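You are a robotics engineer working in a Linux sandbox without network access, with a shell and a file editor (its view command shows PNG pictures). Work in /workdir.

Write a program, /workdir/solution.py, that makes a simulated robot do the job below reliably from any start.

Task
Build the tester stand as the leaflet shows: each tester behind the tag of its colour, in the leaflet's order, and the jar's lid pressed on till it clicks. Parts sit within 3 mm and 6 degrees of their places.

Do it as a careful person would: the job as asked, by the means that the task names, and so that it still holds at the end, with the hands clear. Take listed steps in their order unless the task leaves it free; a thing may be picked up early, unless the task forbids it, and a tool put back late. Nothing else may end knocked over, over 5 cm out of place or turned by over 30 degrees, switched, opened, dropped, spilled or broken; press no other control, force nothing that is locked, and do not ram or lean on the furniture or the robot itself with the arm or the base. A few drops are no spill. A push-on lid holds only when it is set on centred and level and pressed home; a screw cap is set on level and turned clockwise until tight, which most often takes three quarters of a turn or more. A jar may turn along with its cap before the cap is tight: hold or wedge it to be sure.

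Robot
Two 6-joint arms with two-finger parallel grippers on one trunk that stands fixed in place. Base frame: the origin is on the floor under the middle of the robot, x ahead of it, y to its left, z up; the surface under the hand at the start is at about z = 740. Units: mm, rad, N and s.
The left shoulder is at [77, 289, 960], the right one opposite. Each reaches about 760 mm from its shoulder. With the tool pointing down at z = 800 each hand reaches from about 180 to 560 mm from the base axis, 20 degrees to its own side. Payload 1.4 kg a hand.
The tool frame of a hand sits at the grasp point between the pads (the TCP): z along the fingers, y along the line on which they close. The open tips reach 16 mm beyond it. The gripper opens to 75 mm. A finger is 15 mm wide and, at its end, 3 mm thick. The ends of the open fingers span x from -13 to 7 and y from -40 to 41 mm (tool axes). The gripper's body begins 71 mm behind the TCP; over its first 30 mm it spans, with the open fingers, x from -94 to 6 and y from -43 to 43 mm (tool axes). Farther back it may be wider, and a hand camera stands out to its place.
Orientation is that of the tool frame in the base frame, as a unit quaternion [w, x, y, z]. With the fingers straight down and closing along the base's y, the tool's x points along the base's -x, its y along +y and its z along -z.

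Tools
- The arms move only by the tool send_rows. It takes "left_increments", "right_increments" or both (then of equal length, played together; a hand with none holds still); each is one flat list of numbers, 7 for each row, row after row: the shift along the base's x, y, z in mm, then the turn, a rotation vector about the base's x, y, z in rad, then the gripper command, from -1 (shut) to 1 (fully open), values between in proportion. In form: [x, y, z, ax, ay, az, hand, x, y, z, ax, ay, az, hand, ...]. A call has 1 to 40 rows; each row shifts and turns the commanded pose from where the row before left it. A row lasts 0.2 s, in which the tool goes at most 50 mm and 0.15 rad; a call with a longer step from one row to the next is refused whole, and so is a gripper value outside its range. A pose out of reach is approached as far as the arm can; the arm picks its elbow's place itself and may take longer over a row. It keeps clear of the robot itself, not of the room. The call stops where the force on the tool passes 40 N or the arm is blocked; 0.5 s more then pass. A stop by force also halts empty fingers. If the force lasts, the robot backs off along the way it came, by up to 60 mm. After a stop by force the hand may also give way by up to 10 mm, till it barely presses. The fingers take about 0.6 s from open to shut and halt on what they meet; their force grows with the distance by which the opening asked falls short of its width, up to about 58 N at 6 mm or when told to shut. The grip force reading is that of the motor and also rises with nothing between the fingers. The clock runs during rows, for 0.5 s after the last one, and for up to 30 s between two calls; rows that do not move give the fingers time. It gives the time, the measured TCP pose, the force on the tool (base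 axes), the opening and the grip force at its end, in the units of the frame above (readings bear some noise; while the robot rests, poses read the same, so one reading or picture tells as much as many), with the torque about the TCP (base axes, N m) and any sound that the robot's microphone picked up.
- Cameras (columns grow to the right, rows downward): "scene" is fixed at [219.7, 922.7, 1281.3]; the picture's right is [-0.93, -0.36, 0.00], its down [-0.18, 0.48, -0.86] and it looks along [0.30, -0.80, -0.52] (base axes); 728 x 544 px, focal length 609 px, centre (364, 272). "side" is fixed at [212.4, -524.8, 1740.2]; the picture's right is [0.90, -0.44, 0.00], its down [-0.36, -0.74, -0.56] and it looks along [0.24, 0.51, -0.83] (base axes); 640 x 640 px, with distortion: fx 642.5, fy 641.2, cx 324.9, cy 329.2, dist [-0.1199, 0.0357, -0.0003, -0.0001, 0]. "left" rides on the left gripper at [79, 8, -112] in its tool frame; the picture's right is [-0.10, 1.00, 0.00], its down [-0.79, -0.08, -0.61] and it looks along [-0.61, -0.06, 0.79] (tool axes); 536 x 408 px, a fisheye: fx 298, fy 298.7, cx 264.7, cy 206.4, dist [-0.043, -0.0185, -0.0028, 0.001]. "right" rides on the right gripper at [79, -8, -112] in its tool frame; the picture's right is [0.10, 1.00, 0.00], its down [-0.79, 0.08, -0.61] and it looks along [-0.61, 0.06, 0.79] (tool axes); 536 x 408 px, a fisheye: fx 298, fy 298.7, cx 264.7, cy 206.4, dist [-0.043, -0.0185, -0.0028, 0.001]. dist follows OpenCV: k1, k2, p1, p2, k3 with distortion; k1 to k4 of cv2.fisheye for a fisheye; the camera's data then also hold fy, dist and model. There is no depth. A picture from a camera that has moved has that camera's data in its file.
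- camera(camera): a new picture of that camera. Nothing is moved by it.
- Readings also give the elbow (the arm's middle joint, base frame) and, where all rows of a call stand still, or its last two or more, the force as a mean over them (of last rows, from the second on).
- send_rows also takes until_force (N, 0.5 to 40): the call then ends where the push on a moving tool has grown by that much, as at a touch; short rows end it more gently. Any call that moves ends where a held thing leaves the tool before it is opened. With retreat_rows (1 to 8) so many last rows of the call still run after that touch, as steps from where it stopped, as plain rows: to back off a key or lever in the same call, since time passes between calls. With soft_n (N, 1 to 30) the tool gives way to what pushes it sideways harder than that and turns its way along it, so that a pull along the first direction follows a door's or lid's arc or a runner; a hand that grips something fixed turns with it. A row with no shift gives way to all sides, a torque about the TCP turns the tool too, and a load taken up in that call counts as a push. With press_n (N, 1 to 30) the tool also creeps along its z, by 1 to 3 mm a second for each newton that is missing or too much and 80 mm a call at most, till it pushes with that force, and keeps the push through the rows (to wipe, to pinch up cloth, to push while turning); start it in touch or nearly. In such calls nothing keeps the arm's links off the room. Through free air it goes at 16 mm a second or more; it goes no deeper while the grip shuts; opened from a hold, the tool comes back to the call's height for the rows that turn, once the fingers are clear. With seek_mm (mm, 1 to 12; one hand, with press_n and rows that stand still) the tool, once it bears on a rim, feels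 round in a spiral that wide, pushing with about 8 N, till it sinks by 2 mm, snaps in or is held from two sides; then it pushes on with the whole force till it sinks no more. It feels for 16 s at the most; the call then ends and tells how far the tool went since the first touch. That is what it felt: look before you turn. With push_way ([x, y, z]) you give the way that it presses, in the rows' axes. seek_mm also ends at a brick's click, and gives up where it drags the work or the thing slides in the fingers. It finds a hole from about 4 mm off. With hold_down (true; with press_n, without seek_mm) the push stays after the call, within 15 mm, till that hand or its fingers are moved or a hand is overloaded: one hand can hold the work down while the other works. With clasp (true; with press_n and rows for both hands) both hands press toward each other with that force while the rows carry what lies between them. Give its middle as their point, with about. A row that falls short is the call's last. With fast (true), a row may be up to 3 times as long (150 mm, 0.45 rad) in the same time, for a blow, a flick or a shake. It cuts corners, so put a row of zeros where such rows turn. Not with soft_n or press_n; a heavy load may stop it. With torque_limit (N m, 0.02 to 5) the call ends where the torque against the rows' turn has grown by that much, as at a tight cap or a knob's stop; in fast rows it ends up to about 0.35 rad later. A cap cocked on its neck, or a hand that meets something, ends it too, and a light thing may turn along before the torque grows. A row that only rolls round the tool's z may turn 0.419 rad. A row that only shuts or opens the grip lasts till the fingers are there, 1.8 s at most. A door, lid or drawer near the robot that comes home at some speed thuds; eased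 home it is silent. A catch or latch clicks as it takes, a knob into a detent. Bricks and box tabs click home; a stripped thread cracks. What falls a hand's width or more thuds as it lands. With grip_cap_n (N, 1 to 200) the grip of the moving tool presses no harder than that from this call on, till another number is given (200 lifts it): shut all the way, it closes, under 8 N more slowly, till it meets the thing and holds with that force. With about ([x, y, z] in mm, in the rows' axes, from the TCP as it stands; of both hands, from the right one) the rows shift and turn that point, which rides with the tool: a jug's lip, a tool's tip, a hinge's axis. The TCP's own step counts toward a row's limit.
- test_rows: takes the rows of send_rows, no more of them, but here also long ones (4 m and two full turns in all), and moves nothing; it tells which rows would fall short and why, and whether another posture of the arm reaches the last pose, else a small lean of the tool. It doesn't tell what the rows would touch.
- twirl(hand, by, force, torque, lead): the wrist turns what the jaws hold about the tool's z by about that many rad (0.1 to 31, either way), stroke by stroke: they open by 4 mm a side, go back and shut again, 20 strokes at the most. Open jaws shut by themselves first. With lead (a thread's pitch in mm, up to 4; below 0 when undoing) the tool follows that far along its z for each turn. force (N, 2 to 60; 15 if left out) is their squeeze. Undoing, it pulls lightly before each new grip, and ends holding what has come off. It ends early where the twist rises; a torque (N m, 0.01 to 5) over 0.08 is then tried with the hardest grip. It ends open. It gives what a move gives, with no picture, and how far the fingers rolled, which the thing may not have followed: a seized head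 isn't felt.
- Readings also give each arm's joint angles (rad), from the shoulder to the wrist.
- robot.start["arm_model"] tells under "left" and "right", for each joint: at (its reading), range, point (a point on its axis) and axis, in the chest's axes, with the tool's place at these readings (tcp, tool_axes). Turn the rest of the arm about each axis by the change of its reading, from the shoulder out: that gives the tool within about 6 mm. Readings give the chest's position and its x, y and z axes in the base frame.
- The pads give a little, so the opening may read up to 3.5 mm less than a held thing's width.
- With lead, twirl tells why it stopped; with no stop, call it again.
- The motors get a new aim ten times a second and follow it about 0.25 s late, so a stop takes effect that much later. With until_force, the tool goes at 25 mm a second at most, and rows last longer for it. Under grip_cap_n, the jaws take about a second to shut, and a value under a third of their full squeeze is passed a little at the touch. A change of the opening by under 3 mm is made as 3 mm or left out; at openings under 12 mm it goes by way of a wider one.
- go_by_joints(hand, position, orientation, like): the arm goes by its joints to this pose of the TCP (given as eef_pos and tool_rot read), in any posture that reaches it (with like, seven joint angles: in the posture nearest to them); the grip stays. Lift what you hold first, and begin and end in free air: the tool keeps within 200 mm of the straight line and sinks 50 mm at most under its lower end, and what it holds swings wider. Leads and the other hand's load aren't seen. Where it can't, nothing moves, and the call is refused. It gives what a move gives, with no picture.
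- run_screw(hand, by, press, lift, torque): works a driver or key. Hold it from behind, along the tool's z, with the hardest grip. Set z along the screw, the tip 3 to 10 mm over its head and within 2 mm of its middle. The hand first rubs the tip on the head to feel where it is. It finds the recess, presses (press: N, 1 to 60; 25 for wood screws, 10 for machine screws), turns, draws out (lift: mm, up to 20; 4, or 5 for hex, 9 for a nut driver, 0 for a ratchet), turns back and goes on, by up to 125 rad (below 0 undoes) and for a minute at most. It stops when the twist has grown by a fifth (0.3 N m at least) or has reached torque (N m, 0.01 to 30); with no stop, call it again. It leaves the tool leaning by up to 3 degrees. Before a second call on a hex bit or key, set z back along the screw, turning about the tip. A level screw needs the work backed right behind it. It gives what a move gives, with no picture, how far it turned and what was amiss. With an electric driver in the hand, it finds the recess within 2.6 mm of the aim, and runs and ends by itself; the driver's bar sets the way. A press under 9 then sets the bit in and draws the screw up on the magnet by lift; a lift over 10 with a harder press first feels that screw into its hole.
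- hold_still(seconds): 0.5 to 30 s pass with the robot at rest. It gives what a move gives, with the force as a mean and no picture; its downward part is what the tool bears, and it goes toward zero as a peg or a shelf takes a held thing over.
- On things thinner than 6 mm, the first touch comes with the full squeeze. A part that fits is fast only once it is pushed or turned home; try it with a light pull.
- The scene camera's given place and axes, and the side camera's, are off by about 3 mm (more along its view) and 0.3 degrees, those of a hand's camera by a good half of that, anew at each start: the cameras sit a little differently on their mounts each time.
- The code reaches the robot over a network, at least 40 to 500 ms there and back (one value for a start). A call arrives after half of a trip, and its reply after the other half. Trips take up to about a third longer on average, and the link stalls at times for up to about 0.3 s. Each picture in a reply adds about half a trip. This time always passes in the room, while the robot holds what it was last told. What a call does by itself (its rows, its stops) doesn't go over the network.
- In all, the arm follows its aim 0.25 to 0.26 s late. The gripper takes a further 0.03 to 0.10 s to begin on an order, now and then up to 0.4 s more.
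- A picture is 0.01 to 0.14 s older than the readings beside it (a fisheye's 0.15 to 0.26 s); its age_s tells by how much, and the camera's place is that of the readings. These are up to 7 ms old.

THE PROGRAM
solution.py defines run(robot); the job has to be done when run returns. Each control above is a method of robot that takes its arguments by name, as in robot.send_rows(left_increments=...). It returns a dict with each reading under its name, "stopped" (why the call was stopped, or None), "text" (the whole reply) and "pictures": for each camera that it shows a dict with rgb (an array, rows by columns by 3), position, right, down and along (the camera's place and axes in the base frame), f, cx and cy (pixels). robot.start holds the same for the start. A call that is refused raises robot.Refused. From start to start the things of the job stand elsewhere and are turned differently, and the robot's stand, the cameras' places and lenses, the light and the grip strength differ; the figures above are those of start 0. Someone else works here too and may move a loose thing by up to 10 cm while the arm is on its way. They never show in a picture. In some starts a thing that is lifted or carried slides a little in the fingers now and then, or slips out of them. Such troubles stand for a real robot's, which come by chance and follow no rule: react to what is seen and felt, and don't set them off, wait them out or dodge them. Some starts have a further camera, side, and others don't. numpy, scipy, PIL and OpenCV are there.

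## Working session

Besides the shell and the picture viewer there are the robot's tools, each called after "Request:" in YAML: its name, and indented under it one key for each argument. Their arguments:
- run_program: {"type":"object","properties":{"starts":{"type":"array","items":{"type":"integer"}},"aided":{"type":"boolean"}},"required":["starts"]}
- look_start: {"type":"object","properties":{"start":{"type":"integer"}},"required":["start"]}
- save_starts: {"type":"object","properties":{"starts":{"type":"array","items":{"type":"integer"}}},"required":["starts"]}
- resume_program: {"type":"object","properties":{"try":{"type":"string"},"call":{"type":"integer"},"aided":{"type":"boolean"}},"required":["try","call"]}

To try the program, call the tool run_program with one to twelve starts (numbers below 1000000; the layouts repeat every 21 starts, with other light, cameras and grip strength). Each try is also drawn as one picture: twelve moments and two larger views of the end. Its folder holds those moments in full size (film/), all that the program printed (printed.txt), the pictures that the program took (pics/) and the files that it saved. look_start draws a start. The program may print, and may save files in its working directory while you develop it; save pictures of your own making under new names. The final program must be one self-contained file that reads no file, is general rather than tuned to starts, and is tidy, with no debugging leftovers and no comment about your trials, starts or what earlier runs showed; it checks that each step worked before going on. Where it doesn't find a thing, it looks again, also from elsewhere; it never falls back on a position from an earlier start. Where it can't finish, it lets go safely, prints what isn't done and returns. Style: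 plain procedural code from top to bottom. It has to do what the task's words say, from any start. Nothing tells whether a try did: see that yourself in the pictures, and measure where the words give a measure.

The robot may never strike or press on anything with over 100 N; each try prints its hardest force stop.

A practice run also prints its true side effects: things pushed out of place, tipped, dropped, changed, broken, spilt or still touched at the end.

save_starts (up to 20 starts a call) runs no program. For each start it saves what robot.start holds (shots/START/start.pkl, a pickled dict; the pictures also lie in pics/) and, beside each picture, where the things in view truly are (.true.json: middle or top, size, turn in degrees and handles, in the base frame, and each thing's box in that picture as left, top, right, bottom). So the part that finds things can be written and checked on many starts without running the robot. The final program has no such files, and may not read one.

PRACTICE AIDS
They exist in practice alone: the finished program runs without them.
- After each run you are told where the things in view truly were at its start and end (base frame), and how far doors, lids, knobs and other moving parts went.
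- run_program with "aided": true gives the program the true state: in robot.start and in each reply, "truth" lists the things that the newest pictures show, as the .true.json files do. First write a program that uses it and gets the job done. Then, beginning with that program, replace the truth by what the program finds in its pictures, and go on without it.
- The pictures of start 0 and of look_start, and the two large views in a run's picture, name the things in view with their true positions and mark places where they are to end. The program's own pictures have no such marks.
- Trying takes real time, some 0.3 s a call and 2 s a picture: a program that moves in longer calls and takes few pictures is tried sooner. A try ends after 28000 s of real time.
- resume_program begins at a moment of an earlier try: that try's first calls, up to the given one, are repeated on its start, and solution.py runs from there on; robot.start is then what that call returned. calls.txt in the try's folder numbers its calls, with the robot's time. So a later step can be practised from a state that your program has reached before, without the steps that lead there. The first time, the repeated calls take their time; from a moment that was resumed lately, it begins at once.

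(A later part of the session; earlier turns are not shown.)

```bash
cd /workdir && cat src/p2_model.py src/p3_sight.py
```

```text
# ------------------------------------------------------------------ models
# A shape is a list of convex solids with points along their edges. A thing's
# frame lies in the middle of its foot, with its front towards -y.

PAINT = dict(
    table=(128, 160, 135), wall=(175, 178, 165), stone=(215, 175, 160), well=(150, 115, 105),
    slot=(65, 50, 45), wood=(160, 108, 62), hole=(70, 45, 25), white=(215, 213, 200),
    board=(38, 32, 36), tray=(92, 95, 98), rail=(118, 120, 118), gold=(190, 145, 35),
    brass=(165, 125, 25), dark=(70, 45, 15), lid=(48, 46, 44), glass=(150, 152, 150), beans=(65, 45, 38),
    paper=(200, 200, 190), finger=(52, 52, 48), red=(185, 40, 50), orange=(220, 110, 35),
    yellow=(215, 185, 35), green=(45, 140, 60), blue=(45, 90, 185), purple=(120, 60, 165))
SIDE_LIGHT = dict(glass=0.92, brass=0.75, finger=1.0, paper=1.0, white=0.8, board=0.8, tray=0.55)


def hull(corners, paint, edges=True):
    corners = np.array(corners, float)
    body = ConvexHull(corners)
    planes = np.unique(body.equations.round(6) + 0.0, axis=0)
    corners = corners[body.vertices]
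    on = abs(corners @ planes[:, :3].T + planes[:, 3]) < 1e-3
    pairs = [(corners[i], corners[j]) for i in range(len(corners)) for j in range(i)
             if edges and (on[i] & on[j]).sum() >= 2]
    return dict(planes=planes, corners=corners, paint=paint, edges=pairs)


def box(xs, ys, zs, paint, edges=True):
    return hull(list(itertools.product(xs, ys, zs)), paint, edges)


def cylinder(x, y, zs, r, paint, rims=None, outline=True):
    return dict(cylinder=(x, y, *zs, r), corners=[(x - r, y - r, zs[0]), (x + r, y + r, zs[1])],
                paint=paint, rims=zs if rims is None else rims, outline=outline)


def patch(xs, ys, z, paint):
    solid = box(xs, ys, (z - 1, z + 0.02), paint)
    solid['edges'] = [(a, b) for a, b in solid['edges'] if min(a[2], b[2]) > z]
    return solid


def disc(x, y, z, r, paint, floor=None):
    """The mouth of a round hole; floor is the depth and the paint of its bottom."""
    return dict(cylinder(x, y, (z - 1, z + 0.02), r, paint, [z], False), floor=floor)


def span(half, middle=0.0):
    return middle - half, middle + half


def skin(solid):
    """A few points on a solid, for telling whether it hits something."""
    if 'cylinder' in solid:
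        x, y, low, high, r = solid['cylinder']
        return [(x + r * np.cos(a), y + r * np.sin(a), z)
                for a in np.radians(range(0, 360, 45)) for z in (low, (low + high) / 2, high)]
    return np.vstack([solid['corners']] + [np.linspace(a, b, 2 + int(norm(b - a) / 14))[1:-1]
                                           for a, b in solid['edges']])


def shape(solids):
    lines = []
    for solid in solids:
        for a, b in solid.get('edges', []):
            count = max(2, int(norm(b - a) / 2))
            f = (np.arange(count) + 0.5) / count
            lines.append((a + f[:, None] * (b - a), unit(b - a), 0))
        if 'cylinder' in solid:
            x, y, low, high, r = solid['cylinder']
            angle = np.linspace(0, 2 * np.pi, int(r * 3), endpoint=False)
            ring = np.c_[np.cos(angle), np.sin(angle), 0 * angle]
            lines += [((x, y, z) + r * ring, np.cross(UP, ring), 0) for z in solid['rims']]
            if solid['outline']:
                axis = (x, y, 0) + np.arange(low + 1, high, 2)[:, None] * UP
                lines += [(axis, UP, -r), (axis, UP, r)]
    lines = lines or [(np.zeros((0, 3)), UP, 0)]
    corners = np.vstack([solid['corners'] for solid in solids])
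    return dict(
        solids=solids, low=corners.min(0), high=corners.max(0),
        skin=np.vstack([skin(solid) for solid in solids]),
        points=np.vstack([p for p, _, _ in lines]),
        tangents=np.vstack([np.broadcast_to(t, p.shape) for p, t, _ in lines]),
        outline=np.concatenate([np.full(len(p), float(r)) for p, _, r in lines]),
        edge=np.concatenate([np.full(len(p), k) for k, (p, _, _) in enumerate(lines)]))


def plinth_solids():
    solids = [box(span(115), span(95), (0, 20), 'stone')]
    for side in (-1, 1):
        solids += [patch(span(4.25, 95 * side), span(60.25, 28), 20, 'slot'),
                   disc(84 * side, -65, 20, 20.4, 'well')]
    return solids + [patch(span(16.3, 36 * (k % 3 - 1)), span(8.9, -54 - 21 * (k // 3)), 20, colour)
                     for k, colour in enumerate(COLOURS)]


def step_solids():
    solids = [box(span(108), span(24), (0, 16), 'wood')]
    solids += [patch(span(4.35, x), span(10.3), 16, 'hole') for x in (-95, 95)]
    for x in (-58, 0, 58):
        solids += [disc(x, 7, 16, 12.9, 'hole'), patch(span(18.4, x), span(1.8, -16), 16, 'hole')]
    return solids


def side_solids():
    blocks = [((-60, -10), (0, 42)), ((-10, 40), (0, 76)), ((40, 60), (0, 137)),
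              ((40, 47.5), (137, 155)), ((52.5, 60), (137, 155))]
    solids = [box(span(4), ys, zs, 'white') for ys, zs in blocks]
    for y, z in ((-35, 42), (15, 76)):
        outline = ((10, 0), (10, 12.5), (8.5, 14))
        solids.append(hull([(x, y + sign * w, z + h) for x in span(4) for sign in (-1, 1)
                            for w, h in outline], 'white'))
    return solids


def tray_solids(x, front, back, rails):
    rim = [((-x, 3 - x), (front, back)), ((x - 3, x), (front, back)),
           (span(x - 3), (front, front + 3)), (span(x - 3), (back - 3, back))]
    return ([box(span(x - 3), (front + 3, back - 3), (0, 6), 'tray', False)]
            + [box(xs, ys, (0, 9), 'tray') for xs, ys in rim]
            + [box(xs, ys, (6, top), 'rail') for xs, ys, top in rails])


FINGER = np.array([(-50, 4.4, 23.3, -67.5), (-12, 0.3, 7.5, -27), (15, 0, 2.6, -5.8)])


def finger_solids(side):
    """FINGER lists levels: the tool's z, inner face, outer face and back edge."""
    rings = [[(x, side * y, z) for x in (6.5, back) for y in (inner, outer)]
             for z, inner, outer, back in FINGER]
    return [hull(rings[0] + rings[1], 'finger'), hull(rings[1] + rings[2], 'finger'),
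            box((-94, 7), (side * 3.3, side * 24), (-70, -50), 'finger', False)]


SHAPES = {name: shape(solids) for name, solids in {
    'plinth': plinth_solids(),
    'step': step_solids(),
    'side': side_solids(),
    'board': [box(span(111), span(2), (10, 60), 'board')]
             + [box(xs, span(2), (0, 10), 'board') for xs in ((-111, -99.4), span(90.6), (99.4, 111))],
    'cup': [cylinder(0, 0, (0, 50), 19.7, 'brass'), disc(0, 0, 50, 17.6, 'dark'),
            cylinder(0, 0, (50, 80), 11, 'paper', [], False)],
    'jar': [cylinder(0, 0, (2, 32), 20, 'glass', [2]), cylinder(0, 0, (32, 42), 18.3, 'glass', [42]),
            disc(0, 0, 42, 16.3, 'glass', (12, 'beans'))],
    'lid': [cylinder(0, 0, (0, 13.2), 20.8, 'lid')],
    'left tray': tray_solids(129.5, -172, 107.3, [(span(120), span(9.3), 27.4)]
                             + [((-123, 13), span(11, y), 19.6) for y in (45, 88)]),
    'right tray': tray_solids(128.3, -183, 94, [(span(105), span(18.2, y), 18) for y in (0, 60.5)]
                              + [(span(105), span(8, y), 16) for y in (-114, -154)]),
    **{'tag ' + c: [box(span(17.8), span(1.4), (0.15, 29.85), c)] for c in COLOURS},
    **{'tester ' + c: [cylinder(0, 0, (0, 42), 12.4, c, []), cylinder(0, 0, (50, 72), 8.8, 'gold')]
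       for c in COLOURS},
    'finger +': finger_solids(1),
    'finger -': finger_solids(-1),
    'palm': [box((-90, 8), span(44), (-88, -62), 'finger', False),
             cylinder(-45, 0, (-280, -88), 36, 'finger', [], False)],
}.items()}


def crossing(solid, eye, rays):
    """Where rays enter and leave a solid, and the normal at the entry."""
    if 'planes' in solid:
        normals = solid['planes'][:, :3]
        rate = rays @ normals.T
        t = -(normals @ eye + solid['planes'][:, 3]) / np.where(abs(rate) < 1e-9, 1e-9, rate)
        entries = np.where(rate <= -1e-9, t, -np.inf)
        return entries.max(1), np.where(rate > -1e-9, t, np.inf).min(1), normals[entries.argmax(1)]
    x, y, low, high, r = solid['cylinder']
    flat, p = rays * [1, 1, 0], (eye - (x, y, 0)) * [1, 1, 0]
    a, b = (flat ** 2).sum(1) + 1e-12, flat @ p
    square = b * b - a * (p @ p - r * r)
    root = np.sqrt(np.maximum(square, 0))
    rise = np.where(abs(rays[:, 2]) < 1e-9, 1e-9, rays[:, 2])
    ends = np.sort([(low - eye[2]) / rise, (high - eye[2]) / rise], 0)
    wall = (-b - root) / a
    normal = np.where((wall > ends[0])[:, None], (p + wall[:, None] * flat) / r,
                      -np.sign(rise)[:, None] * UP)
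    leave = np.where(square > 0, np.minimum((root - b) / a, ends[1]), -np.inf)
    return np.maximum(wall, ends[0]), leave, normal


def cast(items, eye, rays):
    """Depth, colour and item number along rays; items are (shape, pose) pairs."""
    depth = np.minimum((TABLE - eye[2]) / np.minimum(rays[:, 2], -1e-3), 5000)
    spot = eye + depth[:, None] * rays
    on_table = (spot[:, 0] > 130) & (spot[:, 0] < 950) & (abs(spot[:, 1] - 80) < 650)
    colour = np.where(on_table[:, None], PAINT['table'], PAINT['wall']).astype(float)
    item = np.full(len(rays), -1)
    for k, (form, W) in enumerate(items):
        origin, local = (eye - W[:3, 3]) @ W[:3, :3], rays @ W[:3, :3]
        rate = 1 / np.where(abs(local) < 1e-9, 1e-9, local)
        a, b = (form['low'] - origin) * rate, (form['high'] - origin) * rate
        enter, leave = np.minimum(a, b).max(1), np.maximum(a, b).min(1)
        near = np.nonzero((enter < leave) & (leave > 0) & (enter < depth))[0]
        for solid in form['solids'] if len(near) else []:
            enter, leave, normal = crossing(solid, origin, local[near])
            met = (enter < leave) & (enter > 0) & (enter < depth[near])
            dim = SIDE_LIGHT.get(solid['paint'], 0.66)
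            light = dim + (1 - dim) * np.maximum(normal[met] @ W[2, :3], -0.3)
            depth[near[met]], item[near[met]] = enter[met], k
            colour[near[met]] = light[:, None] * PAINT[solid['paint']]
            if solid.get('floor'):
                (x, y, _, top, r), (deep, paint), down = solid['cylinder'], solid['floor'], local[near[met]]
                spot = origin + down * (top - deep - origin[2]) / down[:, 2:]
                colour[near[met][norm(spot[:, :2] - (x, y)) < r]] = PAINT[paint]
    return depth, colour, item


def distance(solid, points):
    """About how far points lie outside a solid."""
    if 'planes' in solid:
        beyond = points @ solid['planes'][:, :3].T + solid['planes'][:, 3]
    else:
        x, y, low, high, r = solid['cylinder']
        beyond = np.c_[norm(points[:, :2] - (x, y)) - r, low - points[:, 2], points[:, 2] - high]
    return norm(np.maximum(beyond, 0)) + np.minimum(beyond.max(1), 0)


# ------------------------------------------------------------------ filter
# Each node hangs on a parent (None is the room) and has six error states: a
# small shift and turn in its own frame, or, for a hand, its joints' errors.

NODES = {}
BELIEF = {'cov': np.zeros((0, 0))}


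def spread(x, y, z, about_x, about_y, about_z):
    return np.diag(np.r_[x, y, z, np.radians([about_x, about_y, about_z])] ** 2)


def on_surface(mm, degrees):
    return spread(mm, mm, 0.1, 0.03, 0.03, degrees)


def put(name, parent, T, cov):
    """Sets a node anew, with no memory of what was known of it."""
    if name not in NODES:
        start = len(BELIEF['cov'])
        kind = name if name in SHAPES else name.split()[0]
        NODES[name] = dict(states=slice(start, start + 6), shape=SHAPES.get(kind), lost=False)
        BELIEF['cov'] = np.pad(BELIEF['cov'], (0, 6))
    NODES[name].update(parent=parent, T=T)
    states = NODES[name]['states']
    BELIEF['cov'][states], BELIEF['cov'][:, states] = 0, 0
    loosen(name, cov)


def loosen(name, cov):
    states = NODES[name]['states']
    BELIEF['cov'][states, states] += cov


def joints(hand):
    """The true joint angles, as far as they are known."""
    return ARM[hand]['read'] + NODES[hand]['T']


def where(name):
    if name is None:
        return np.eye(4)
    if name in HANDS:
        return chain(name, joints(name))[0]
    return where(NODES[name]['parent']) @ NODES[name]['T']


def lineage(name):
    return [] if name is None else [name] + lineage(NODES[name]['parent'])


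def leverage(name):
    """The node's twist in the room for each error state."""
    A = np.zeros((6, len(BELIEF['cov'])))
    for link in lineage(name):
        A[:, NODES[link]['states']] = (jacobian(link, joints(link), np.zeros(3))[1]
                                       if link in HANDS else twist(where(link)))
    return A


def hang(name, parent):
    """Gives a node a new parent and leaves it where it is."""
    W, F = where(name), np.eye(len(BELIEF['cov']))
    F[NODES[name]['states']] = np.linalg.solve(twist(W), leverage(name) - leverage(parent))
    BELIEF['cov'] = F @ BELIEF['cov'] @ F.T
    NODES[name].update(parent=parent, T=inv(where(parent)) @ W)


def correct(errors):
    for name, node in NODES.items():
        e = errors[node['states']]
        node['T'] = node['T'] + e if name in HANDS else node['T'] @ pose(e[:3], rot(e[3:]))


def constrain(H, wanted, sigma):
    """A Kalman update: H times the errors is measured as wanted."""
    cov = BELIEF['cov']
    gain = np.linalg.solve(H @ cov @ H.T + np.diag(np.square(sigma)), H @ cov).T
    correct(gain @ wanted)
    cov = cov - gain @ H @ cov
    BELIEF['cov'] = (cov + cov.T) / 2


def drift(hand):
    """The joints' errors change as the arm moves."""
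    arm = ARM[hand]
    moved, arm['looked'] = abs(arm['read'] - arm['looked']), arm['read']
    moved[1:4] += 0.3 * norm(moved[1:4])
    loosen(hand, np.diag(np.minimum(moved, 0.0025) ** 2 + np.minimum(0.022 * moved, 0.015) ** 2 + 1e-8))


def remember():
    return BELIEF['cov'].copy(), {name: dict(node) for name, node in NODES.items()}


def restore(memory):
    BELIEF['cov'] = memory[0].copy()
    for name, node in memory[1].items():
        NODES[name].update(node)


def things():
    return [name for name, node in NODES.items()
            if node['shape'] and not any(NODES[link]['lost'] for link in lineage(name))]


def scenery():
    """Shapes and poses of all things and of both hands, by name."""
    items = {name: (NODES[name]['shape'], where(name)) for name in things()}
    for hand in HANDS:
        T, half = where(hand), ARM[hand]['opening'] / 2
        items[hand + ' +'] = SHAPES['finger +'], T @ shift(y=half)
        items[hand + ' -'] = SHAPES['finger -'], T @ shift(y=-half)
        items[hand + ' palm'] = SHAPES['palm'], T
    return items


# ------------------------------------------------------------------- sight

def log_colour(colour):
    return np.log(colour + 10.0)


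def subset(samples, keep):
    return {key: value[keep] for key, value in samples.items()}


def inside(pic, pixels, border=4):
    size = np.array(pic['rgb'].shape[1::-1])
    ok = ((pixels > border) & (pixels < size - 1 - border)).all(-1)
    return ok & (norm(pixels - size / 2) < 275) if pic.get('model') == 'fisheye' else ok


def edge_samples(pic, names, items, spacing=3.0):
    """Points on the edges that the picture should show, with their contrast."""
    C, keys, rows = where(pic['node']), list(items), []
    eye, to_camera, models = C[:3, 3], inv(C), list(items.values())
    for name in names:
        form, W = items[name]
        local, r = form['points'].copy(), form['outline']
        toward = (apply(inv(W), eye) - local) * [1, 1, 0]
        lean = np.minimum(abs(r) / (norm(toward) + 1e-9), 1)
        local += ((abs(r) * lean)[:, None] * unit(toward)
                  + (r * np.sqrt(1 - lean ** 2))[:, None] * np.cross(UP, unit(toward)))
        P = apply(W, local)
        Pc = apply(to_camera, P)
        pixel = project(pic, Pc)
        along = project(pic, Pc + form['tangents'] @ (to_camera @ W)[:3, :3].T) - pixel
        ok = (inside(pic, pixel) | ('wide' in pic)) & (Pc[:, 2] > 0.45 * norm(Pc)) & (norm(along) * norm(Pc) > 0.24 * pic['f'])
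        ok &= np.diff(np.floor(np.cumsum(2 * norm(along)) / spacing), prepend=-1) > 0
        k = keys.index(name)
        rows.append((np.full(ok.sum(), k), 1000 * k + form['edge'][ok], P[ok], pixel[ok],
                     unit(along[ok])[:, ::-1] * [-1, 1]))
    s = dict(zip(('item', 'edge', 'point', 'pixel', 'normal'), map(np.concatenate, zip(*rows))))
    s['range'] = norm(s['point'] - eye)
    s = subset(s, cast(models, eye, unit(s['point'] - eye))[0] > s['range'] - 0.6)
    beside = s['pixel'][:, None] + np.array([-2.5, -0.4, 0.4, 2.5])[:, None] * s['normal'][:, None]
    depth, colour, item = cast(models, eye, sight_line(pic, beside.reshape(-1, 2)) @ C[:3, :3].T)
    colour = log_colour(colour).reshape(-1, 4, 3)
    step = colour[:, 2] - colour[:, 1]
    s['contrast'], s['hue'], s['level'] = norm(step), unit(step), np.exp(colour[:, 1:3].mean(1))
    clean = norm(colour[:, 3] - colour[:, 0] - step) < 0.35 * s['contrast']
    shading = np.ptp(step, axis=1) < 0.15
    shading &= (item.reshape(-1, 4)[:, 1:3] == s['item'][:, None]).all(1) & (s['contrast'] < 1.0)
    s['sure'] = np.where(clean, 1, 0.25) * np.where(shading, 0.25, 1) * np.clip(s['contrast'] / 0.6, 0, 1)
    s['name'] = np.array(keys)[s['item']]
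    covered = (depth.reshape(-1, 4) < s['range'][:, None] - 6) & (item.reshape(-1, 4) != s['item'][:, None])
    return subset(s, (s['contrast'] > 0.22) & ~covered.any(1))


def colours_at(pic, blur, pixels):
    if blur not in pic:
        pic[blur] = cv2.GaussianBlur(pic['rgb'].astype(np.float32), (0, 0), blur)
    flat = pixels.reshape(-1, 2).astype(np.float32)
    grid = np.pad(flat, ((0, 256 - len(flat) % 256), (0, 0))).reshape(-1, 256, 2)
    values = cv2.remap(pic[blur], grid, None, cv2.INTER_LINEAR, borderMode=cv2.BORDER_REPLICATE)
    return values.reshape(-1, 3)[:len(flat)].reshape(*pixels.shape[:-1], 3)


def find_edges(pic, s, reach):
    """For each sample, the offset (pixels) to the best fitting edge and its quality."""
    offsets = np.arange(-reach - 1.5, reach + 1.51, 0.5)
    across = s['pixel'][:, None] + offsets[:, None] * s['normal'][:, None]
    along = (s['normal'][:, ::-1] * [1, -1])[:, None]
    profile = sum(colours_at(pic, 0.7, across + a * along) for a in (-1.2, 0, 1.2)) / 3
    slope = np.einsum('nsc,nc->ns', profile[:, 4:] - profile[:, :-4], s['hue'] / s['level'])
    change = log_colour(profile[:, 4:]) - log_colour(profile[:, :-4])
    match, offsets = np.einsum('nsc,nc->ns', change, s['hue']), offsets[2:-2]
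    quality = np.clip(match / (0.3 * s['contrast'][:, None]), 0, 1.3)
    quality *= (match > 0.5 * norm(change)) & (match > 0.05)
    peak = (slope[:, 1:-1] >= slope[:, :-2]) & (slope[:, 1:-1] > slope[:, 2:])
    score = quality[:, 1:-1] * peak * np.exp(-0.5 * (offsets[1:-1] / reach) ** 2)
    row, best = np.arange(len(score)), score.argmax(1) + 1
    a, b, c = slope[row, best - 1], slope[row, best], slope[row, best + 1]
    offset = offsets[best] + 0.25 * (a - c) / np.minimum(a - 2 * b + c, -1e-9)
    found = score.max(1) > 0.1
    return np.where(found, offset, 0), np.where(found, np.minimum(quality[row, best], 1), 0)


def edge_scores(pic, s, pixels, blur):
    """How well the samples fit (up to 1) when moved to each set of pixels."""
    change = (log_colour(colours_at(pic, blur, pixels + s['normal'] * blur))
              - log_colour(colours_at(pic, blur, pixels - s['normal'] * blur)))
    match = 1.5 * np.einsum('znc,nc->zn', change, s['hue']) - 0.5 * norm(change)
    return np.clip(match / (0.35 * s['contrast']), -0.3, 1) @ s['sure'] / s['sure'].sum()


def pixel_leverage(pic, s, root):
    """How the samples' pixels move with z, where the errors are root times z."""
    C, own = where(pic['node']), leverage(pic['node'])
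    Pc = apply(inv(C), s['point'])
    J = np.stack([project(pic, Pc + 0.1 * C[k, :3]) - s['pixel'] for k in range(3)], -1) * 10
    J = np.concatenate([J, np.cross(s['point'][:, None], J)], -1)
    B = np.zeros((len(J), 2, root.shape[1]))
    for name in np.unique(s['name']):
        node, mine = name if name in NODES else name.split()[0], s['name'] == name
        B[mine] = J[mine] @ ((leverage(node) - own) @ root)
    return B


def sweep(pic, s, root):
    """A coarse random search over the errors that move the edges most."""
    s = subset(s, RNG.permutation(len(s['item']))[:250])
    B = pixel_leverage(pic, s, root)
    _, size, ways = np.linalg.svd(B.reshape(-1, B.shape[2]) / np.sqrt(len(B)), full_matrices=False)
    ways, size = ways[size > 0.7], size[size > 0.7]
    if not len(size):
        return np.zeros(B.shape[2])
    B, best, width, blur = B @ ways.T, np.zeros((1, len(size))), 1.3 * size, 4.0
    while width.max() > 0.4:
        blur = min(blur, max(1.0, 2 ** np.round(np.log2(width.max() / 3))))
        tries = best[RNG.integers(len(best), size=400)] + RNG.normal(size=(400, len(size))) * width / size
        tries = np.vstack([best, tries])
        score = edge_scores(pic, s, s['pixel'] + np.einsum('nak,zk->zna', B, tries), blur)
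        best = tries[np.argsort(0.006 * (tries ** 2).sum(1) - score)[:10]]
        width = np.minimum(width, 0.55 * width.max())
    return best[0] @ ways


def fit(pic, names, enough=0.5):
    """Fits the named things to a picture and returns the share of edges that agree.

    The filter is left as it was unless that share is enough.
    """
    memory, size = remember(), len(BELIEF['cov'])
    root, z = np.linalg.cholesky(BELIEF['cov'] + 1e-11 * np.eye(size)), np.zeros(size)
    for reach in (0, 3, 2, 1.5):
        s = edge_samples(pic, names, scenery(), 2.0 if len(names) == 1 else 3.0)
        if s['sure'].sum() < 10:
            restore(memory)
            return UNSEEN
        if not reach:
            move = sweep(pic, s, root)
        else:
            offset, quality = find_edges(pic, s, reach)
            H = np.einsum('na,nak->nk', s['normal'], pixel_leverage(pic, s, root))
            _, edge, count = np.unique(s['edge'], return_inverse=True, return_counts=True)
            item = np.unique(s['item'], return_inverse=True)[1]
            trust = np.array([TRUST.get(name.split()[-1], 1.0) for name in s['name']])
            shared = 0.15 ** 2 + (0.15 * pic['f'] / s['range']) ** 2
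            base = quality * trust * s['sure'] / (0.4 ** 2 + count[edge] * shared)
            move = np.zeros(size)
            for again in range(4):
                error = offset - H @ move
                good = (quality > 0) & (abs(error) < np.maximum(1, 0.6 * pic['f'] / s['range']))
                weight = base / (1 + (error / (0.3 * reach)) ** 2)
                if again or reach < 3:
                    agreeing = np.bincount(item, good * s['sure']) / np.bincount(item, s['sure'])
                    weight *= np.clip(5 * agreeing - 1.5, 0.01, 1)[item]
                normal = np.eye(size) + H.T * weight @ H
                move = np.linalg.solve(normal, H.T * weight @ offset - z)
        z += move
        correct(root @ move)
    share = np.average(good, weights=s['sure'])
    if share < enough:
        restore(memory)
    else:
        cov = root @ np.linalg.solve(normal, root.T)
        BELIEF['cov'] = (cov + cov.T) / 2
    return share


UNSEEN = -1.0
TRUST = {'+': 0.1, '-': 0.1, 'tray': 0.3, 'jar': 0.4}


def doubt(name):
    """The uncertainty (mm) of a thing's place on its parent and on what that stands on."""
    links = [link for link in lineage(name) if link not in HANDS]
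    return np.sqrt(sum(np.diag(BELIEF['cov'])[NODES[link]['states']][:3].max() for link in links))


def snap(camera):
    """A new picture; one from a hand that is still creeping is taken again."""
    for _ in range(4):
        pic = dict(ROBOT['link'].camera(camera=camera)['pictures'][camera], node='camera ' + camera)
        if camera not in HANDS:
            break
        arm = ARM[camera]
        before, arm['pose'] = arm['pose'], camera_pose(pic) @ inv(arm['mount'])
        arm['read'] = solve(camera, arm['pose'], arm['read'], arm['stops'])[0]
        if apart(before, arm['pose'])[0] < 1.2:
            break
    for hand in HANDS:
        drift(hand)
    return pic


def on_stand(name):
    return lineage(name)[-1] == 'plinth'


def look(camera, *wanted):
    """Takes a picture, places its camera by the known things, then fits the wanted ones."""
    pic = snap(camera)
    for name in things():
        loosen(name, spread(0.03, 0.03, 0.003, 0.001, 0.001, 0.02))
    known = [name for name in things() if lineage(name)[-1] not in HANDS and name not in wanted
             and doubt('plinth' if on_stand(name) else name) < 4]
    share = fit(pic, known, 0.62) if known else UNSEEN
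    if UNSEEN < share < 0.62 and camera in HANDS:
        loosen(camera, np.eye(6) * 0.012 ** 2)
        share = fit(pic, known, 0.45)
    pic['share'] = {'room': share}
    for name in wanted:
        pic['share'][name] = fit(pic, [name])
    return pic
```

```bash
cd /workdir && cat src/p4_arm.py src/p5_find.py src/p6_plan.py
```

```text
# --------------------------------------------------------------- clearance
# For this the arm is a cloud of balls: rows of x, y, z and radius.

def finger_balls():
    balls = []
    for z in (13.5, 9, 4, -2, -9, -17, -27, -38, -50):
        inner, outer, back = (np.interp(z, FINGER[:, 0], FINGER[:, k]) for k in (1, 2, 3))
        r = (outer - inner) / 2
        count = 2 + int((6.5 - back - 2 * r) / max(5, 1.5 * r))
        balls += [(x, inner + r, z, r) for x in np.linspace(back + r, 6.5 - r, count)]
    return np.array(balls + [(x, 14, -62, 11) for x in range(-84, 0, 16)])


FINGER_BALLS = finger_balls()
BODY_BALLS = np.array([(x, y, -78, 16) for x in (-79, -55, -32, -9) for y in (-29, -10, 10, 29)]
                      + [(-45, 0, z, 40) for z in (-112, -140, -170)])
CAMERA_BALLS = np.array([(x, 8, -135 + x / 7, 7) for x in range(0, 75, 12)] + [(87, 8, -119, 17)])
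FURNITURE = [(shape([box((-300, 178), span(500), (855, 922), 'dark'),
                     box((-300, 110), span(500), (700, 855), 'dark')]), np.eye(4)),
             (shape([box((0, 200), span(330), (0, 330), 'paper')]), shift(720, 120, TABLE) @ turn(y=28))]


def held(hand):
    return next((name for name in things() if NODES[name]['parent'] == hand), None)


def arm_balls(hand, q, opening=None, load=True):
    T, _, points = chain(hand, q)
    finger = FINGER_BALLS + [0, (ARM[hand]['opening'] if opening is None else opening) / 2, 0, 0]
    mirror = np.array([1, -1, 1, 1])
    balls = [finger, finger * mirror, BODY_BALLS, CAMERA_BALLS * (1 if hand == 'left' else mirror)]
    if load and held(hand):
        node = NODES[held(hand)]
        balls.append(np.insert(apply(node['T'], node['shape']['skin']), 3, 1.0, axis=1))
    balls = np.vstack(balls)
    balls[:, :3] = apply(T, balls[:, :3])
    links = np.vstack([np.linspace(points[1], points[2], 6)[2:], np.linspace(points[2], points[3], 7), points[4]])
    return np.vstack([balls, np.insert(links, 3, 46.0, axis=1)])


def obstacles(*but):
    return FURNITURE + [(NODES[name]['shape'], where(name)) for name in things()
                        if name not in but and lineage(name)[-1] not in HANDS]


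def gap(balls, items, most=50.0):
    """The least room between the balls and the items or the table."""
    centres, radii = balls[:, :3], balls[:, 3]
    least = min(most, (centres[:, 2] - radii).min() - TABLE)
    for form, W in items:
        local = (centres - W[:3, 3]) @ W[:3, :3]
        near = norm(local - np.clip(local, form['low'], form['high'])) - radii < least
        for solid in form['solids'] if near.any() else []:
            least = min(least, (distance(solid, local[near]) - radii[near]).min())
    return least


def ball_gap(a, b):
    squares = (a[:, :3] ** 2).sum(1)[:, None] + (b[:, :3] ** 2).sum(1) - 2 * a[:, :3] @ b[:, :3].T
    return (np.sqrt(np.maximum(squares, 0)) - a[:, 3:] - b[:, 3]).min()


def other(hand):
    return HANDS[1 - HANDS.index(hand)]


def room_along(hand, path):
    items, rest = obstacles(), arm_balls(other(hand), joints(other(hand)))
    clouds = [arm_balls(hand, q) for q in path]
    return np.array([min(gap(balls, items, 30), ball_gap(balls, rest) - 15) for balls in clouds])


# ------------------------------------------------------------------ motion

STIFFNESS = np.array([80, 80, 80, 10, 10, 10]) * 1000.0
STRAIGHT_ELBOW = 0.3
WEIGHT = dict(side=0.9, step=0.9, board=0.6, tester=0.5, cup=0.8, jar=0.6)


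class Trouble(Exception):
    """A step that did not work."""


def take_readings(reply):
    ROBOT['reply'] = reply
    for hand, arm in ARM.items():
        w, *v = reply[hand + '_tool_rot']
        arm['pose'] = pose(reply[hand + '_eef_pos'], rot(2 * np.arctan2(norm(v), w) * unit(v)))
        arm['read'] = solve(hand, arm['pose'], np.array(reply[hand + '_joint angles'])[JOINTS], arm['stops'])[0]
        arm['opening'] = reply[hand + '_opening']


def connect(robot):
    """Sets up the arms and the cameras from the first readings."""
    start = robot.start
    ROBOT['link'] = robot
    chest = pose(start['chest position'], np.array(start['chest axes']).T)
    for hand in HANDS:
        model = start['arm_model'][hand]
        u, _, v = np.linalg.svd(np.array(model['tool_axes']).T)
        ARM[hand] = dict(
            chest=chest, tool=pose(model['tcp'], u @ v), base=apply(chest, model['point'][0]),
            axis=unit(np.array(model['axis'])[JOINTS]), point=np.array(model['point'])[JOINTS],
            at=np.array(model['at'])[JOINTS], range=np.array(model['range'])[JOINTS].T,
            sag=np.zeros(6), lag=np.array([4.5, 15.5, 6, 7, 9, 6]) / 1000, grip=1.0)
        ARM[hand]['stops'] = ARM[hand]['range'] + [[-0.2], [0.2]]
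        ARM[hand]['range'][0, 2] = STRAIGHT_ELBOW
    take_readings(start)
    for hand, arm in ARM.items():
        arm.update(command=arm['pose'], looked=arm['read'])
        reach = jacobian(hand, arm['read'])[1][:3]
        put(hand, None, np.zeros(6), np.linalg.inv(np.eye(6) / 0.04 ** 2 + reach.T @ reach / 7 ** 2))
    for camera, pic in start['pictures'].items():
        if camera in HANDS:
            ARM[camera]['mount'] = inv(ARM[camera]['pose']) @ camera_pose(pic)
            put('camera ' + camera, camera, ARM[camera]['mount'], spread(2, 2, 2, 0.25, 0.25, 0.25))
        else:
            put('camera ' + camera, None, camera_pose(pic), spread(3, 3, 5, 0.35, 0.35, 0.35))


def send(hand, commands, grips=None, **options):
    """Plays joint commands, one to a row. Returns whether all of them ran."""
    arm, rows = ARM[hand], []
    low, high = arm['range']
    for q, grip in zip(commands, grips or itertools.repeat(arm['grip'])):
        A, B = arm['command'], chain(hand, np.clip(q, low + 0.02, high - 0.02))[0]
        step = np.r_[B[:3, 3] - A[:3, 3], rotvec(B[:3, :3] @ A[:3, :3].T)]
        count = 1 + int(max(norm(step[:3]) / 49, norm(step[3:]) / 0.148))
        rows += [[*(step / count).tolist(), float(grip)]] * count
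        arm.update(command=B, grip=grip)
    for first in range(0, len(rows), 40):
        reply = ROBOT['link'].send_rows(**{hand + '_increments': sum(rows[first:first + 40], [])}, **options)
        take_readings(reply)
        if reply['stopped'] or 'short' in reply['text']:
            arm['command'] = arm['pose']
            return False
    return True


def spring(hand, q, force, point=None):
    """The command's offset that makes the tool push with a force at a point."""
    return jacobian(hand, q, point)[1][:3].T @ force / STIFFNESS


def bearing_load(hand, q):
    name = held(hand)
    if not name:
        return 0.0
    node = NODES[name]
    middle = apply(chain(hand, q)[0] @ node['T'], (node['shape']['low'] + node['shape']['high']) / 2)
    return spring(hand, q, WEIGHT.get(name.split()[0], 0.0) * UP, middle)


def drive(hand, path, offsets=None):
    """Follows true joint angles. In free air (no offsets) it learns the joints' lag."""
    arm, commands = ARM[hand], []
    way, mark = np.zeros(6), joints(hand)
    for k, q in enumerate(path):
        moves = abs(q - mark) > 0.0012
        way, mark = np.where(moves, np.sign(q - mark), way), np.where(moves, q, mark)
        commands.append(q - NODES[hand]['T'] + arm['sag'] + arm['lag'] * way + bearing_load(hand, q)
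                        + (0 if offsets is None else offsets[k]))
    done = send(hand, commands)
    if done and offsets is None:
        short = np.clip(path[-1] - joints(hand), -0.02, 0.02) * abs(way)
        arm['sag'] += 0.3 * short
        arm['lag'] = np.clip(arm['lag'] + 0.06 * short * way, 0.002, 0.03)
    return done


def eased(count):
    return (1 - np.cos(np.pi * np.arange(1, count + 1) / count)) / 2


def joint_path(hand, poses):
    path = [joints(hand)]
    for T in poses:
        path.append(solve(hand, T, path[-1])[0])
    return path[1:]


def glide(hand, goal, step=12.0):
    """Moves the tool along a straight line."""
    start = where(hand)
    mm, degrees = apart(start, goal)
    count = 1 + int(max(mm / step, degrees / 4))
    return drive(hand, joint_path(hand, [blend(start, goal, f) for f in eased(count)]))


def settle(hand, goal, within=1.0, tries=3):
    for _ in range(tries):
        mm, degrees = apart(where(hand), goal)
        if mm < within and degrees < 0.7 * within:
            break
        glide(hand, goal)


def joint_leg(hand, a, b, speed=1.0):
    ends = [chain(hand, a + f * (b - a))[0] for f in (0, 0.5, 1)]
    mm, degrees = np.add(apart(*ends[:2]), apart(*ends[1:]))
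    return [a + f * (b - a) for f in eased(2 + int(max(mm / 28, degrees / 5) / speed))]


def raised(hand, q, height, draw):
    """The posture q lifted to a height, and drawn in by draw or as far as that needs."""
    T = chain(hand, q)[0]
    inward = unit((ARM[hand]['base'] - T[:3, 3]) * [1, 1, 0])
    for back in draw + np.array([0, 20, 50, 100]):
        lifted, miss = solve(hand, pose(max(0, height - T[2, 3]) * UP + back * inward) @ T, q)
        if miss < 1 and slack(hand, lifted) > 0:
            break
    return lifted


def travel(hand, goal):
    """Goes to a pose, over whatever is in the way."""
    start, (end, miss) = joints(hand), solve(hand, goal)
    if miss > 10:
        raise Trouble('a pose is out of reach')
    ends = np.array([where(hand)[:3, 3], goal[:3, 3]])
    routes = []
    for rise, draw in itertools.product((0, 40, 80, 130, 180, 240, 300), (0, 120)):
        stops = [start, *(raised(hand, q, ends[:, 2].min() + rise, draw) for q in (start, end)), end]
        legs = [(a, b) for a, b in zip(stops, stops[1:]) if abs(a - b).max() > 0.003] or [(start, end)]
        path = [start] + [q for a, b in legs for q in joint_leg(hand, a, b)]
        room, at = room_along(hand, path), np.array([chain(hand, q)[0][:3, 3] for q in path])
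        needed = np.minimum(28, (room[[0, -1]] - 4 + 0.15 * norm(at[:, None] - ends)).min(1))
        routes.append(((room - needed).min(), path[1:]))
        if routes[-1][0] >= 0:
            break
    margin, path = max(routes, key=lambda route: route[0])
    if margin < -16:
        raise Trouble('there is no free way')
    return drive(hand, path)


def set_fingers(hand, opening, **options):
    """Takes the strain off the arm, then moves the fingers."""
    arm = ARM[hand]
    rest = arm['read'] + arm['sag']
    grip = min(1.0, opening / 37.5 - 1)
    send(hand, [rest] * 3, [arm['grip'], grip, grip], **options)


# ---------------------------------------------------------- finding things

STOCK = {
    'left tray': {'side 1': (-55, 45, 90), 'side 2': (-55, 88, 90), 'board': (0, 0, 0)},
    'right tray': {
        'tester purple': (-70, 0, 0), 'tester red': (0, 0, 0), 'tester green': (70, 0, 0),
        'tester orange': (-70, 60, 0), 'tester yellow': (0, 60, 0), 'tester blue': (70, 60, 0),
        'tag red': (-70, -114, 0), 'tag green': (0, -114, 0), 'tag orange': (70, -114, 0),
        'tag yellow': (-70, -154, 0), 'tag purple': (0, -154, 0), 'tag blue': (70, -154, 0)}}
SOCKET_FLOOR, TRAY_FLOOR = 8.0, 6.0
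ROUND = ('tester', 'cup', 'jar', 'lid')


def kind_of(name):
    return name.split()[0]


def declare_things():
    """Makes a node for each thing; none of them is found yet."""
    for name in ('plinth', *STOCK, 'step 1', 'step 2', 'cup', 'jar', 'lid'):
        put(name, None, shift(z=TABLE), on_surface(1, 1))
        NODES[name]['lost'] = True
    for tray, parts in STOCK.items():
        for name, (x, y, yaw) in parts.items():
            put(name, tray, shift(x, y, SOCKET_FLOOR) @ turn(z=yaw), spread(0.4, 0.4, 0.2, 0.3, 0.3, 0.3))


def family(name):
    return [other for other in things() if name in lineage(other)]


def floor_under(points, name):
    """What a thing would stand on at these points (None is the table), and how high."""
    floors = np.full(len(points), None)
    for tray in STOCK:
        if name not in ('plinth', *STOCK) and tray in things():
            local, form = apply(inv(where(tray)), np.c_[points, np.full(len(points), TABLE)]), SHAPES[tray]
            floors[((local > form['low']) & (local < form['high']))[:, :2].all(1)] = tray
    return floors


def guesses(pic, name, centre, reach, postures):
    """Likely poses of a thing within a box, best first, by a coarse match of its edges."""
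    form, C = NODES[name]['shape'], where(pic['node'])
    radius = norm(form['high'] - form['low']) / 2
    step = np.clip(radius / 14, 3.5, 9)
    grid = np.stack(np.meshgrid(*(np.arange(c - r, c + r + 1, step) for c, r in zip(centre, reach))), -1).reshape(-1, 2)
    seen = apply(inv(C), np.c_[grid, np.full(len(grid), TABLE)])
    grid = grid[inside(pic, project(pic, seen), -30) & (seen[:, 2] > 0.4 * norm(seen))]
    floors, found = floor_under(grid, name), []
    for floor in set(floors):
        spots = np.c_[grid, np.full(len(grid), TABLE + (TRAY_FLOOR if floor else 0))][floors == floor]
        middle = spots[norm(spots - spots.mean(0)).argmin()]
        blur = float(np.clip(round(0.7 * step * pic['f'] / norm(middle - C[:3, 3])), 1.5, 7))
        for posture in postures:
            NODES[name].update(parent=None, T=pose(middle) @ posture, lost=False)
            names = family(name)
            items = {key: (NODES[key]['shape'], where(key)) for key in names + [floor] * bool(floor)}
            s = edge_samples(dict(pic, wide=True), names, items, 5.0)
            if len(s['item']) < 8:
                continue
            s = subset(s, np.argsort(-s['sure'] * RNG.random(len(s['sure'])))[:90])
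            points = (apply(inv(C), s['point']) + ((spots - middle) @ C[:3, :3])[:, None]).astype(np.float32)
            pixels = project(pic, points)
            score = edge_scores(pic, s, pixels, blur) * inside(pic, pixels).mean(1)
            found += [(score[k], floor, pose(spots[k]) @ posture) for k in np.argsort(-score)[:12]]
    best = []
    for score, floor, W in sorted(found, key=lambda guess: -guess[0]):
        if len(best) < 6 and all(max(apart(W, V)[0] / (3 * step), apart(W, V)[1] / 20) > 1 for _, _, V in best):
            best.append((score, floor, W))
    return best


def standing(name, yaws=(-180, 180)):
    step = 360 if kind_of(name) in ROUND else 5
    return [turn(z=yaw) for yaw in np.arange(*yaws, step)]


def search(pic, name, centre, reach, postures):
    """Looks for a thing in one picture. Returns the share of its edges that agree."""
    memory, best = remember(), (0.0, remember())
    for score, floor, W in guesses(pic, name, centre, reach, postures):
        restore(memory)
        flat = np.kron(np.eye(2), W[:3, :3].T)
        put(name, floor, inv(where(floor)) @ W, flat @ on_surface(6, 4) @ flat.T)
        NODES[name]['lost'] = False
        share = fit(pic, family(name), 0.3) if score > 0.12 else 0.0
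        share = fit(pic, family(name), 0.3) if share > 0.3 else share
        if DEV.get('v'):log('   guess', name, round(score, 2), six(W)[[0, 1, 5]], round(share, 2), six(where(name))[[0, 1, 5]])
        if share > best[0]:
            best = share, remember()
    restore(best[1] if best[0] > 0.62 else memory)
    return best[0]


# ------------------------------------------------------- places and grasps

SLOT_FLOOR, WELL_FLOOR, TAG_FLOOR, TESTER_FLOOR = 8.0, 10.0, 7.0, 6.0


def build_order():
    """The leaflet's steps: the part, the hand, what it goes into and its place there."""
    jobs = [('side 1', 'left', 'plinth', shift(95, 28, SLOT_FLOOR)),
            ('side 2', 'left', 'plinth', shift(-95, 28, SLOT_FLOOR)),
            ('step 1', 'left', 'plinth', shift(0, -7, SLOT_FLOOR + 42)),
            ('step 2', 'left', 'plinth', shift(0, 43, SLOT_FLOOR + 76)),
            ('board', 'left', 'plinth', shift(0, 78, SLOT_FLOOR + 127))]
    for kind, y, z in (('tag', -16.2, TAG_FLOOR), ('tester', 7, TESTER_FLOOR)):
        jobs += [(f'{kind} {colour}', 'right', f'step {2 - k // 3}', shift(58 * (k % 3 - 1), y, z))
                 for k, colour in enumerate(COLOURS)]
    return jobs + [('cup', 'left', 'plinth', shift(-84, -65, WELL_FLOOR)),
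                   ('jar', 'right', 'plinth', shift(84, -65, WELL_FLOOR)),
                   ('lid', 'right', 'jar', shift(z=32))]


BASES = {name: base for name, _, base, _ in build_order()}
PLACES = {name: place for name, _, _, place in build_order()}
FRAME = ('side 1', 'side 2', 'step 1', 'step 2', 'board')
WIDTH = dict(side=20, step=48, board=4, tag=36, tester=18, cup=40, jar=40, lid=42)


def seat_of(name):
    """Where a part goes, with the things that carry it as they stand."""
    return where(BASES[name]) @ PLACES[name]


def ideal_seat(name):
    return where(name) if name == 'plinth' else ideal_seat(BASES[name]) @ PLACES[name]


def grasps(kind):
    """Tool poses in a part's frame, each with a cost."""
    if kind == 'side':
        return [(shift(0, 50, z) @ pointing(heading, tilt), abs(z - 108) / 10 + abs(tilt - 30) / 10)
                for heading in (0, 180) for z in (108, 122, 136) for tilt in range(20, 71, 10)]
    if kind == 'step':
        return [(turn(z=heading) @ shift(x, 0, 19) @ pointing(0, tilt), abs(x) / 10 + abs(tilt - 15) / 10)
                for heading in (0, 180) for x in (-20, 0) for tilt in (-10, 0, 15, 25, 35)]
    if kind == 'board':
        return [(turn(z=heading) @ shift(x, 0, 50) @ pointing(0, tilt), abs(x) / 15 + abs(tilt - 10) / 10)
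                for heading in (0, 180) for x in (-20, 0, 20, 40) for tilt in (-7, 0, 10, 20)]
    if kind == 'tag':
        return [(shift(z=28) @ pointing(heading, tilt), abs(tilt - 20) / 10)
                for heading in (90, -90) for tilt in (0, 10, 20, 30, 40, 50)]
    height, best = dict(tester=(64, 25), cup=(52, 20), jar=(32, 15), lid=(18.5, 0))[kind]
    return [(shift(z=height) @ pointing(0, tilt), abs(tilt - best) / 10) for tilt in range(0, 51, 10)]


def backed_off(T, mm):
    """A tool pose drawn back, half along the fingers and half upward."""
    return pose(mm * unit(UP - T[:3, 2])) @ T


def merit(hand, T, opening, items):
    """How comfortably the hand reaches a pose: below zero, it does not."""
    heading = np.degrees(np.arctan2(-T[0, 1], T[1, 1]))
    off = abs(wrap(heading - bearing(hand, T[:3, 3])))
    if off > 125:
        return -100.0
    q, miss = solve(hand, T)
    if miss > 0.5:
        return -20 - miss
    back, miss = solve(hand, backed_off(T, 30), q)
    lifted, short = solve(hand, shift(z=25) @ T, q)
    free = min(slack(hand, posture) for posture in (q, back, lifted)) - (miss + short) / 50
    balls = np.vstack([arm_balls(hand, posture, opening, False) for posture in (q, back)])
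    tips = (balls[:, :3] - T[:3, 3]) @ T[:3, 2] > -5
    room = min(gap(balls[~tips], items, 14) - 3, 3 * gap(balls[tips], items, 4))
    return min(room, 60 * free, 10) + min(room, 60 * free, 0) - off / 100


def best_turn(hand, name, W, grasp):
    """The best pose to hold a part at W with a grasp; a round one may be turned for it."""
    kind, items = kind_of(name), obstacles(name)
    ahead = bearing(hand, W[:3, 3]) - yaw_of(W)
    turns = ahead + np.arange(-90, 91, 15) if kind in ROUND else [0]
    options = [W @ turn(z=a) @ grasp for a in turns]
    return max(((merit(hand, T, WIDTH[kind] + 9, items), T) for T in options), key=lambda option: option[0])


def choose_grasp(hand, name):
    """The tool pose to pick a part with, so that it can also be put in its place."""
    options = []
    leans = (0, 2, 4) if name == 'board' else (0,)
    for (grasp, cost), lean in itertools.product(grasps(kind_of(name)), leans):
        leaning = shift(z=10) @ turn(x=lean) @ shift(z=-10)
        at_pick, T = best_turn(hand, name, where(name) @ leaning, grasp)
        cost += lean
        at_place = best_turn(hand, name, seat_of(name), grasp)[0] if at_pick > -10 else -50
        options.append((min(at_pick, at_place) - cost, at_pick, at_place, T))
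    return max(options, key=lambda option: option[0])
```

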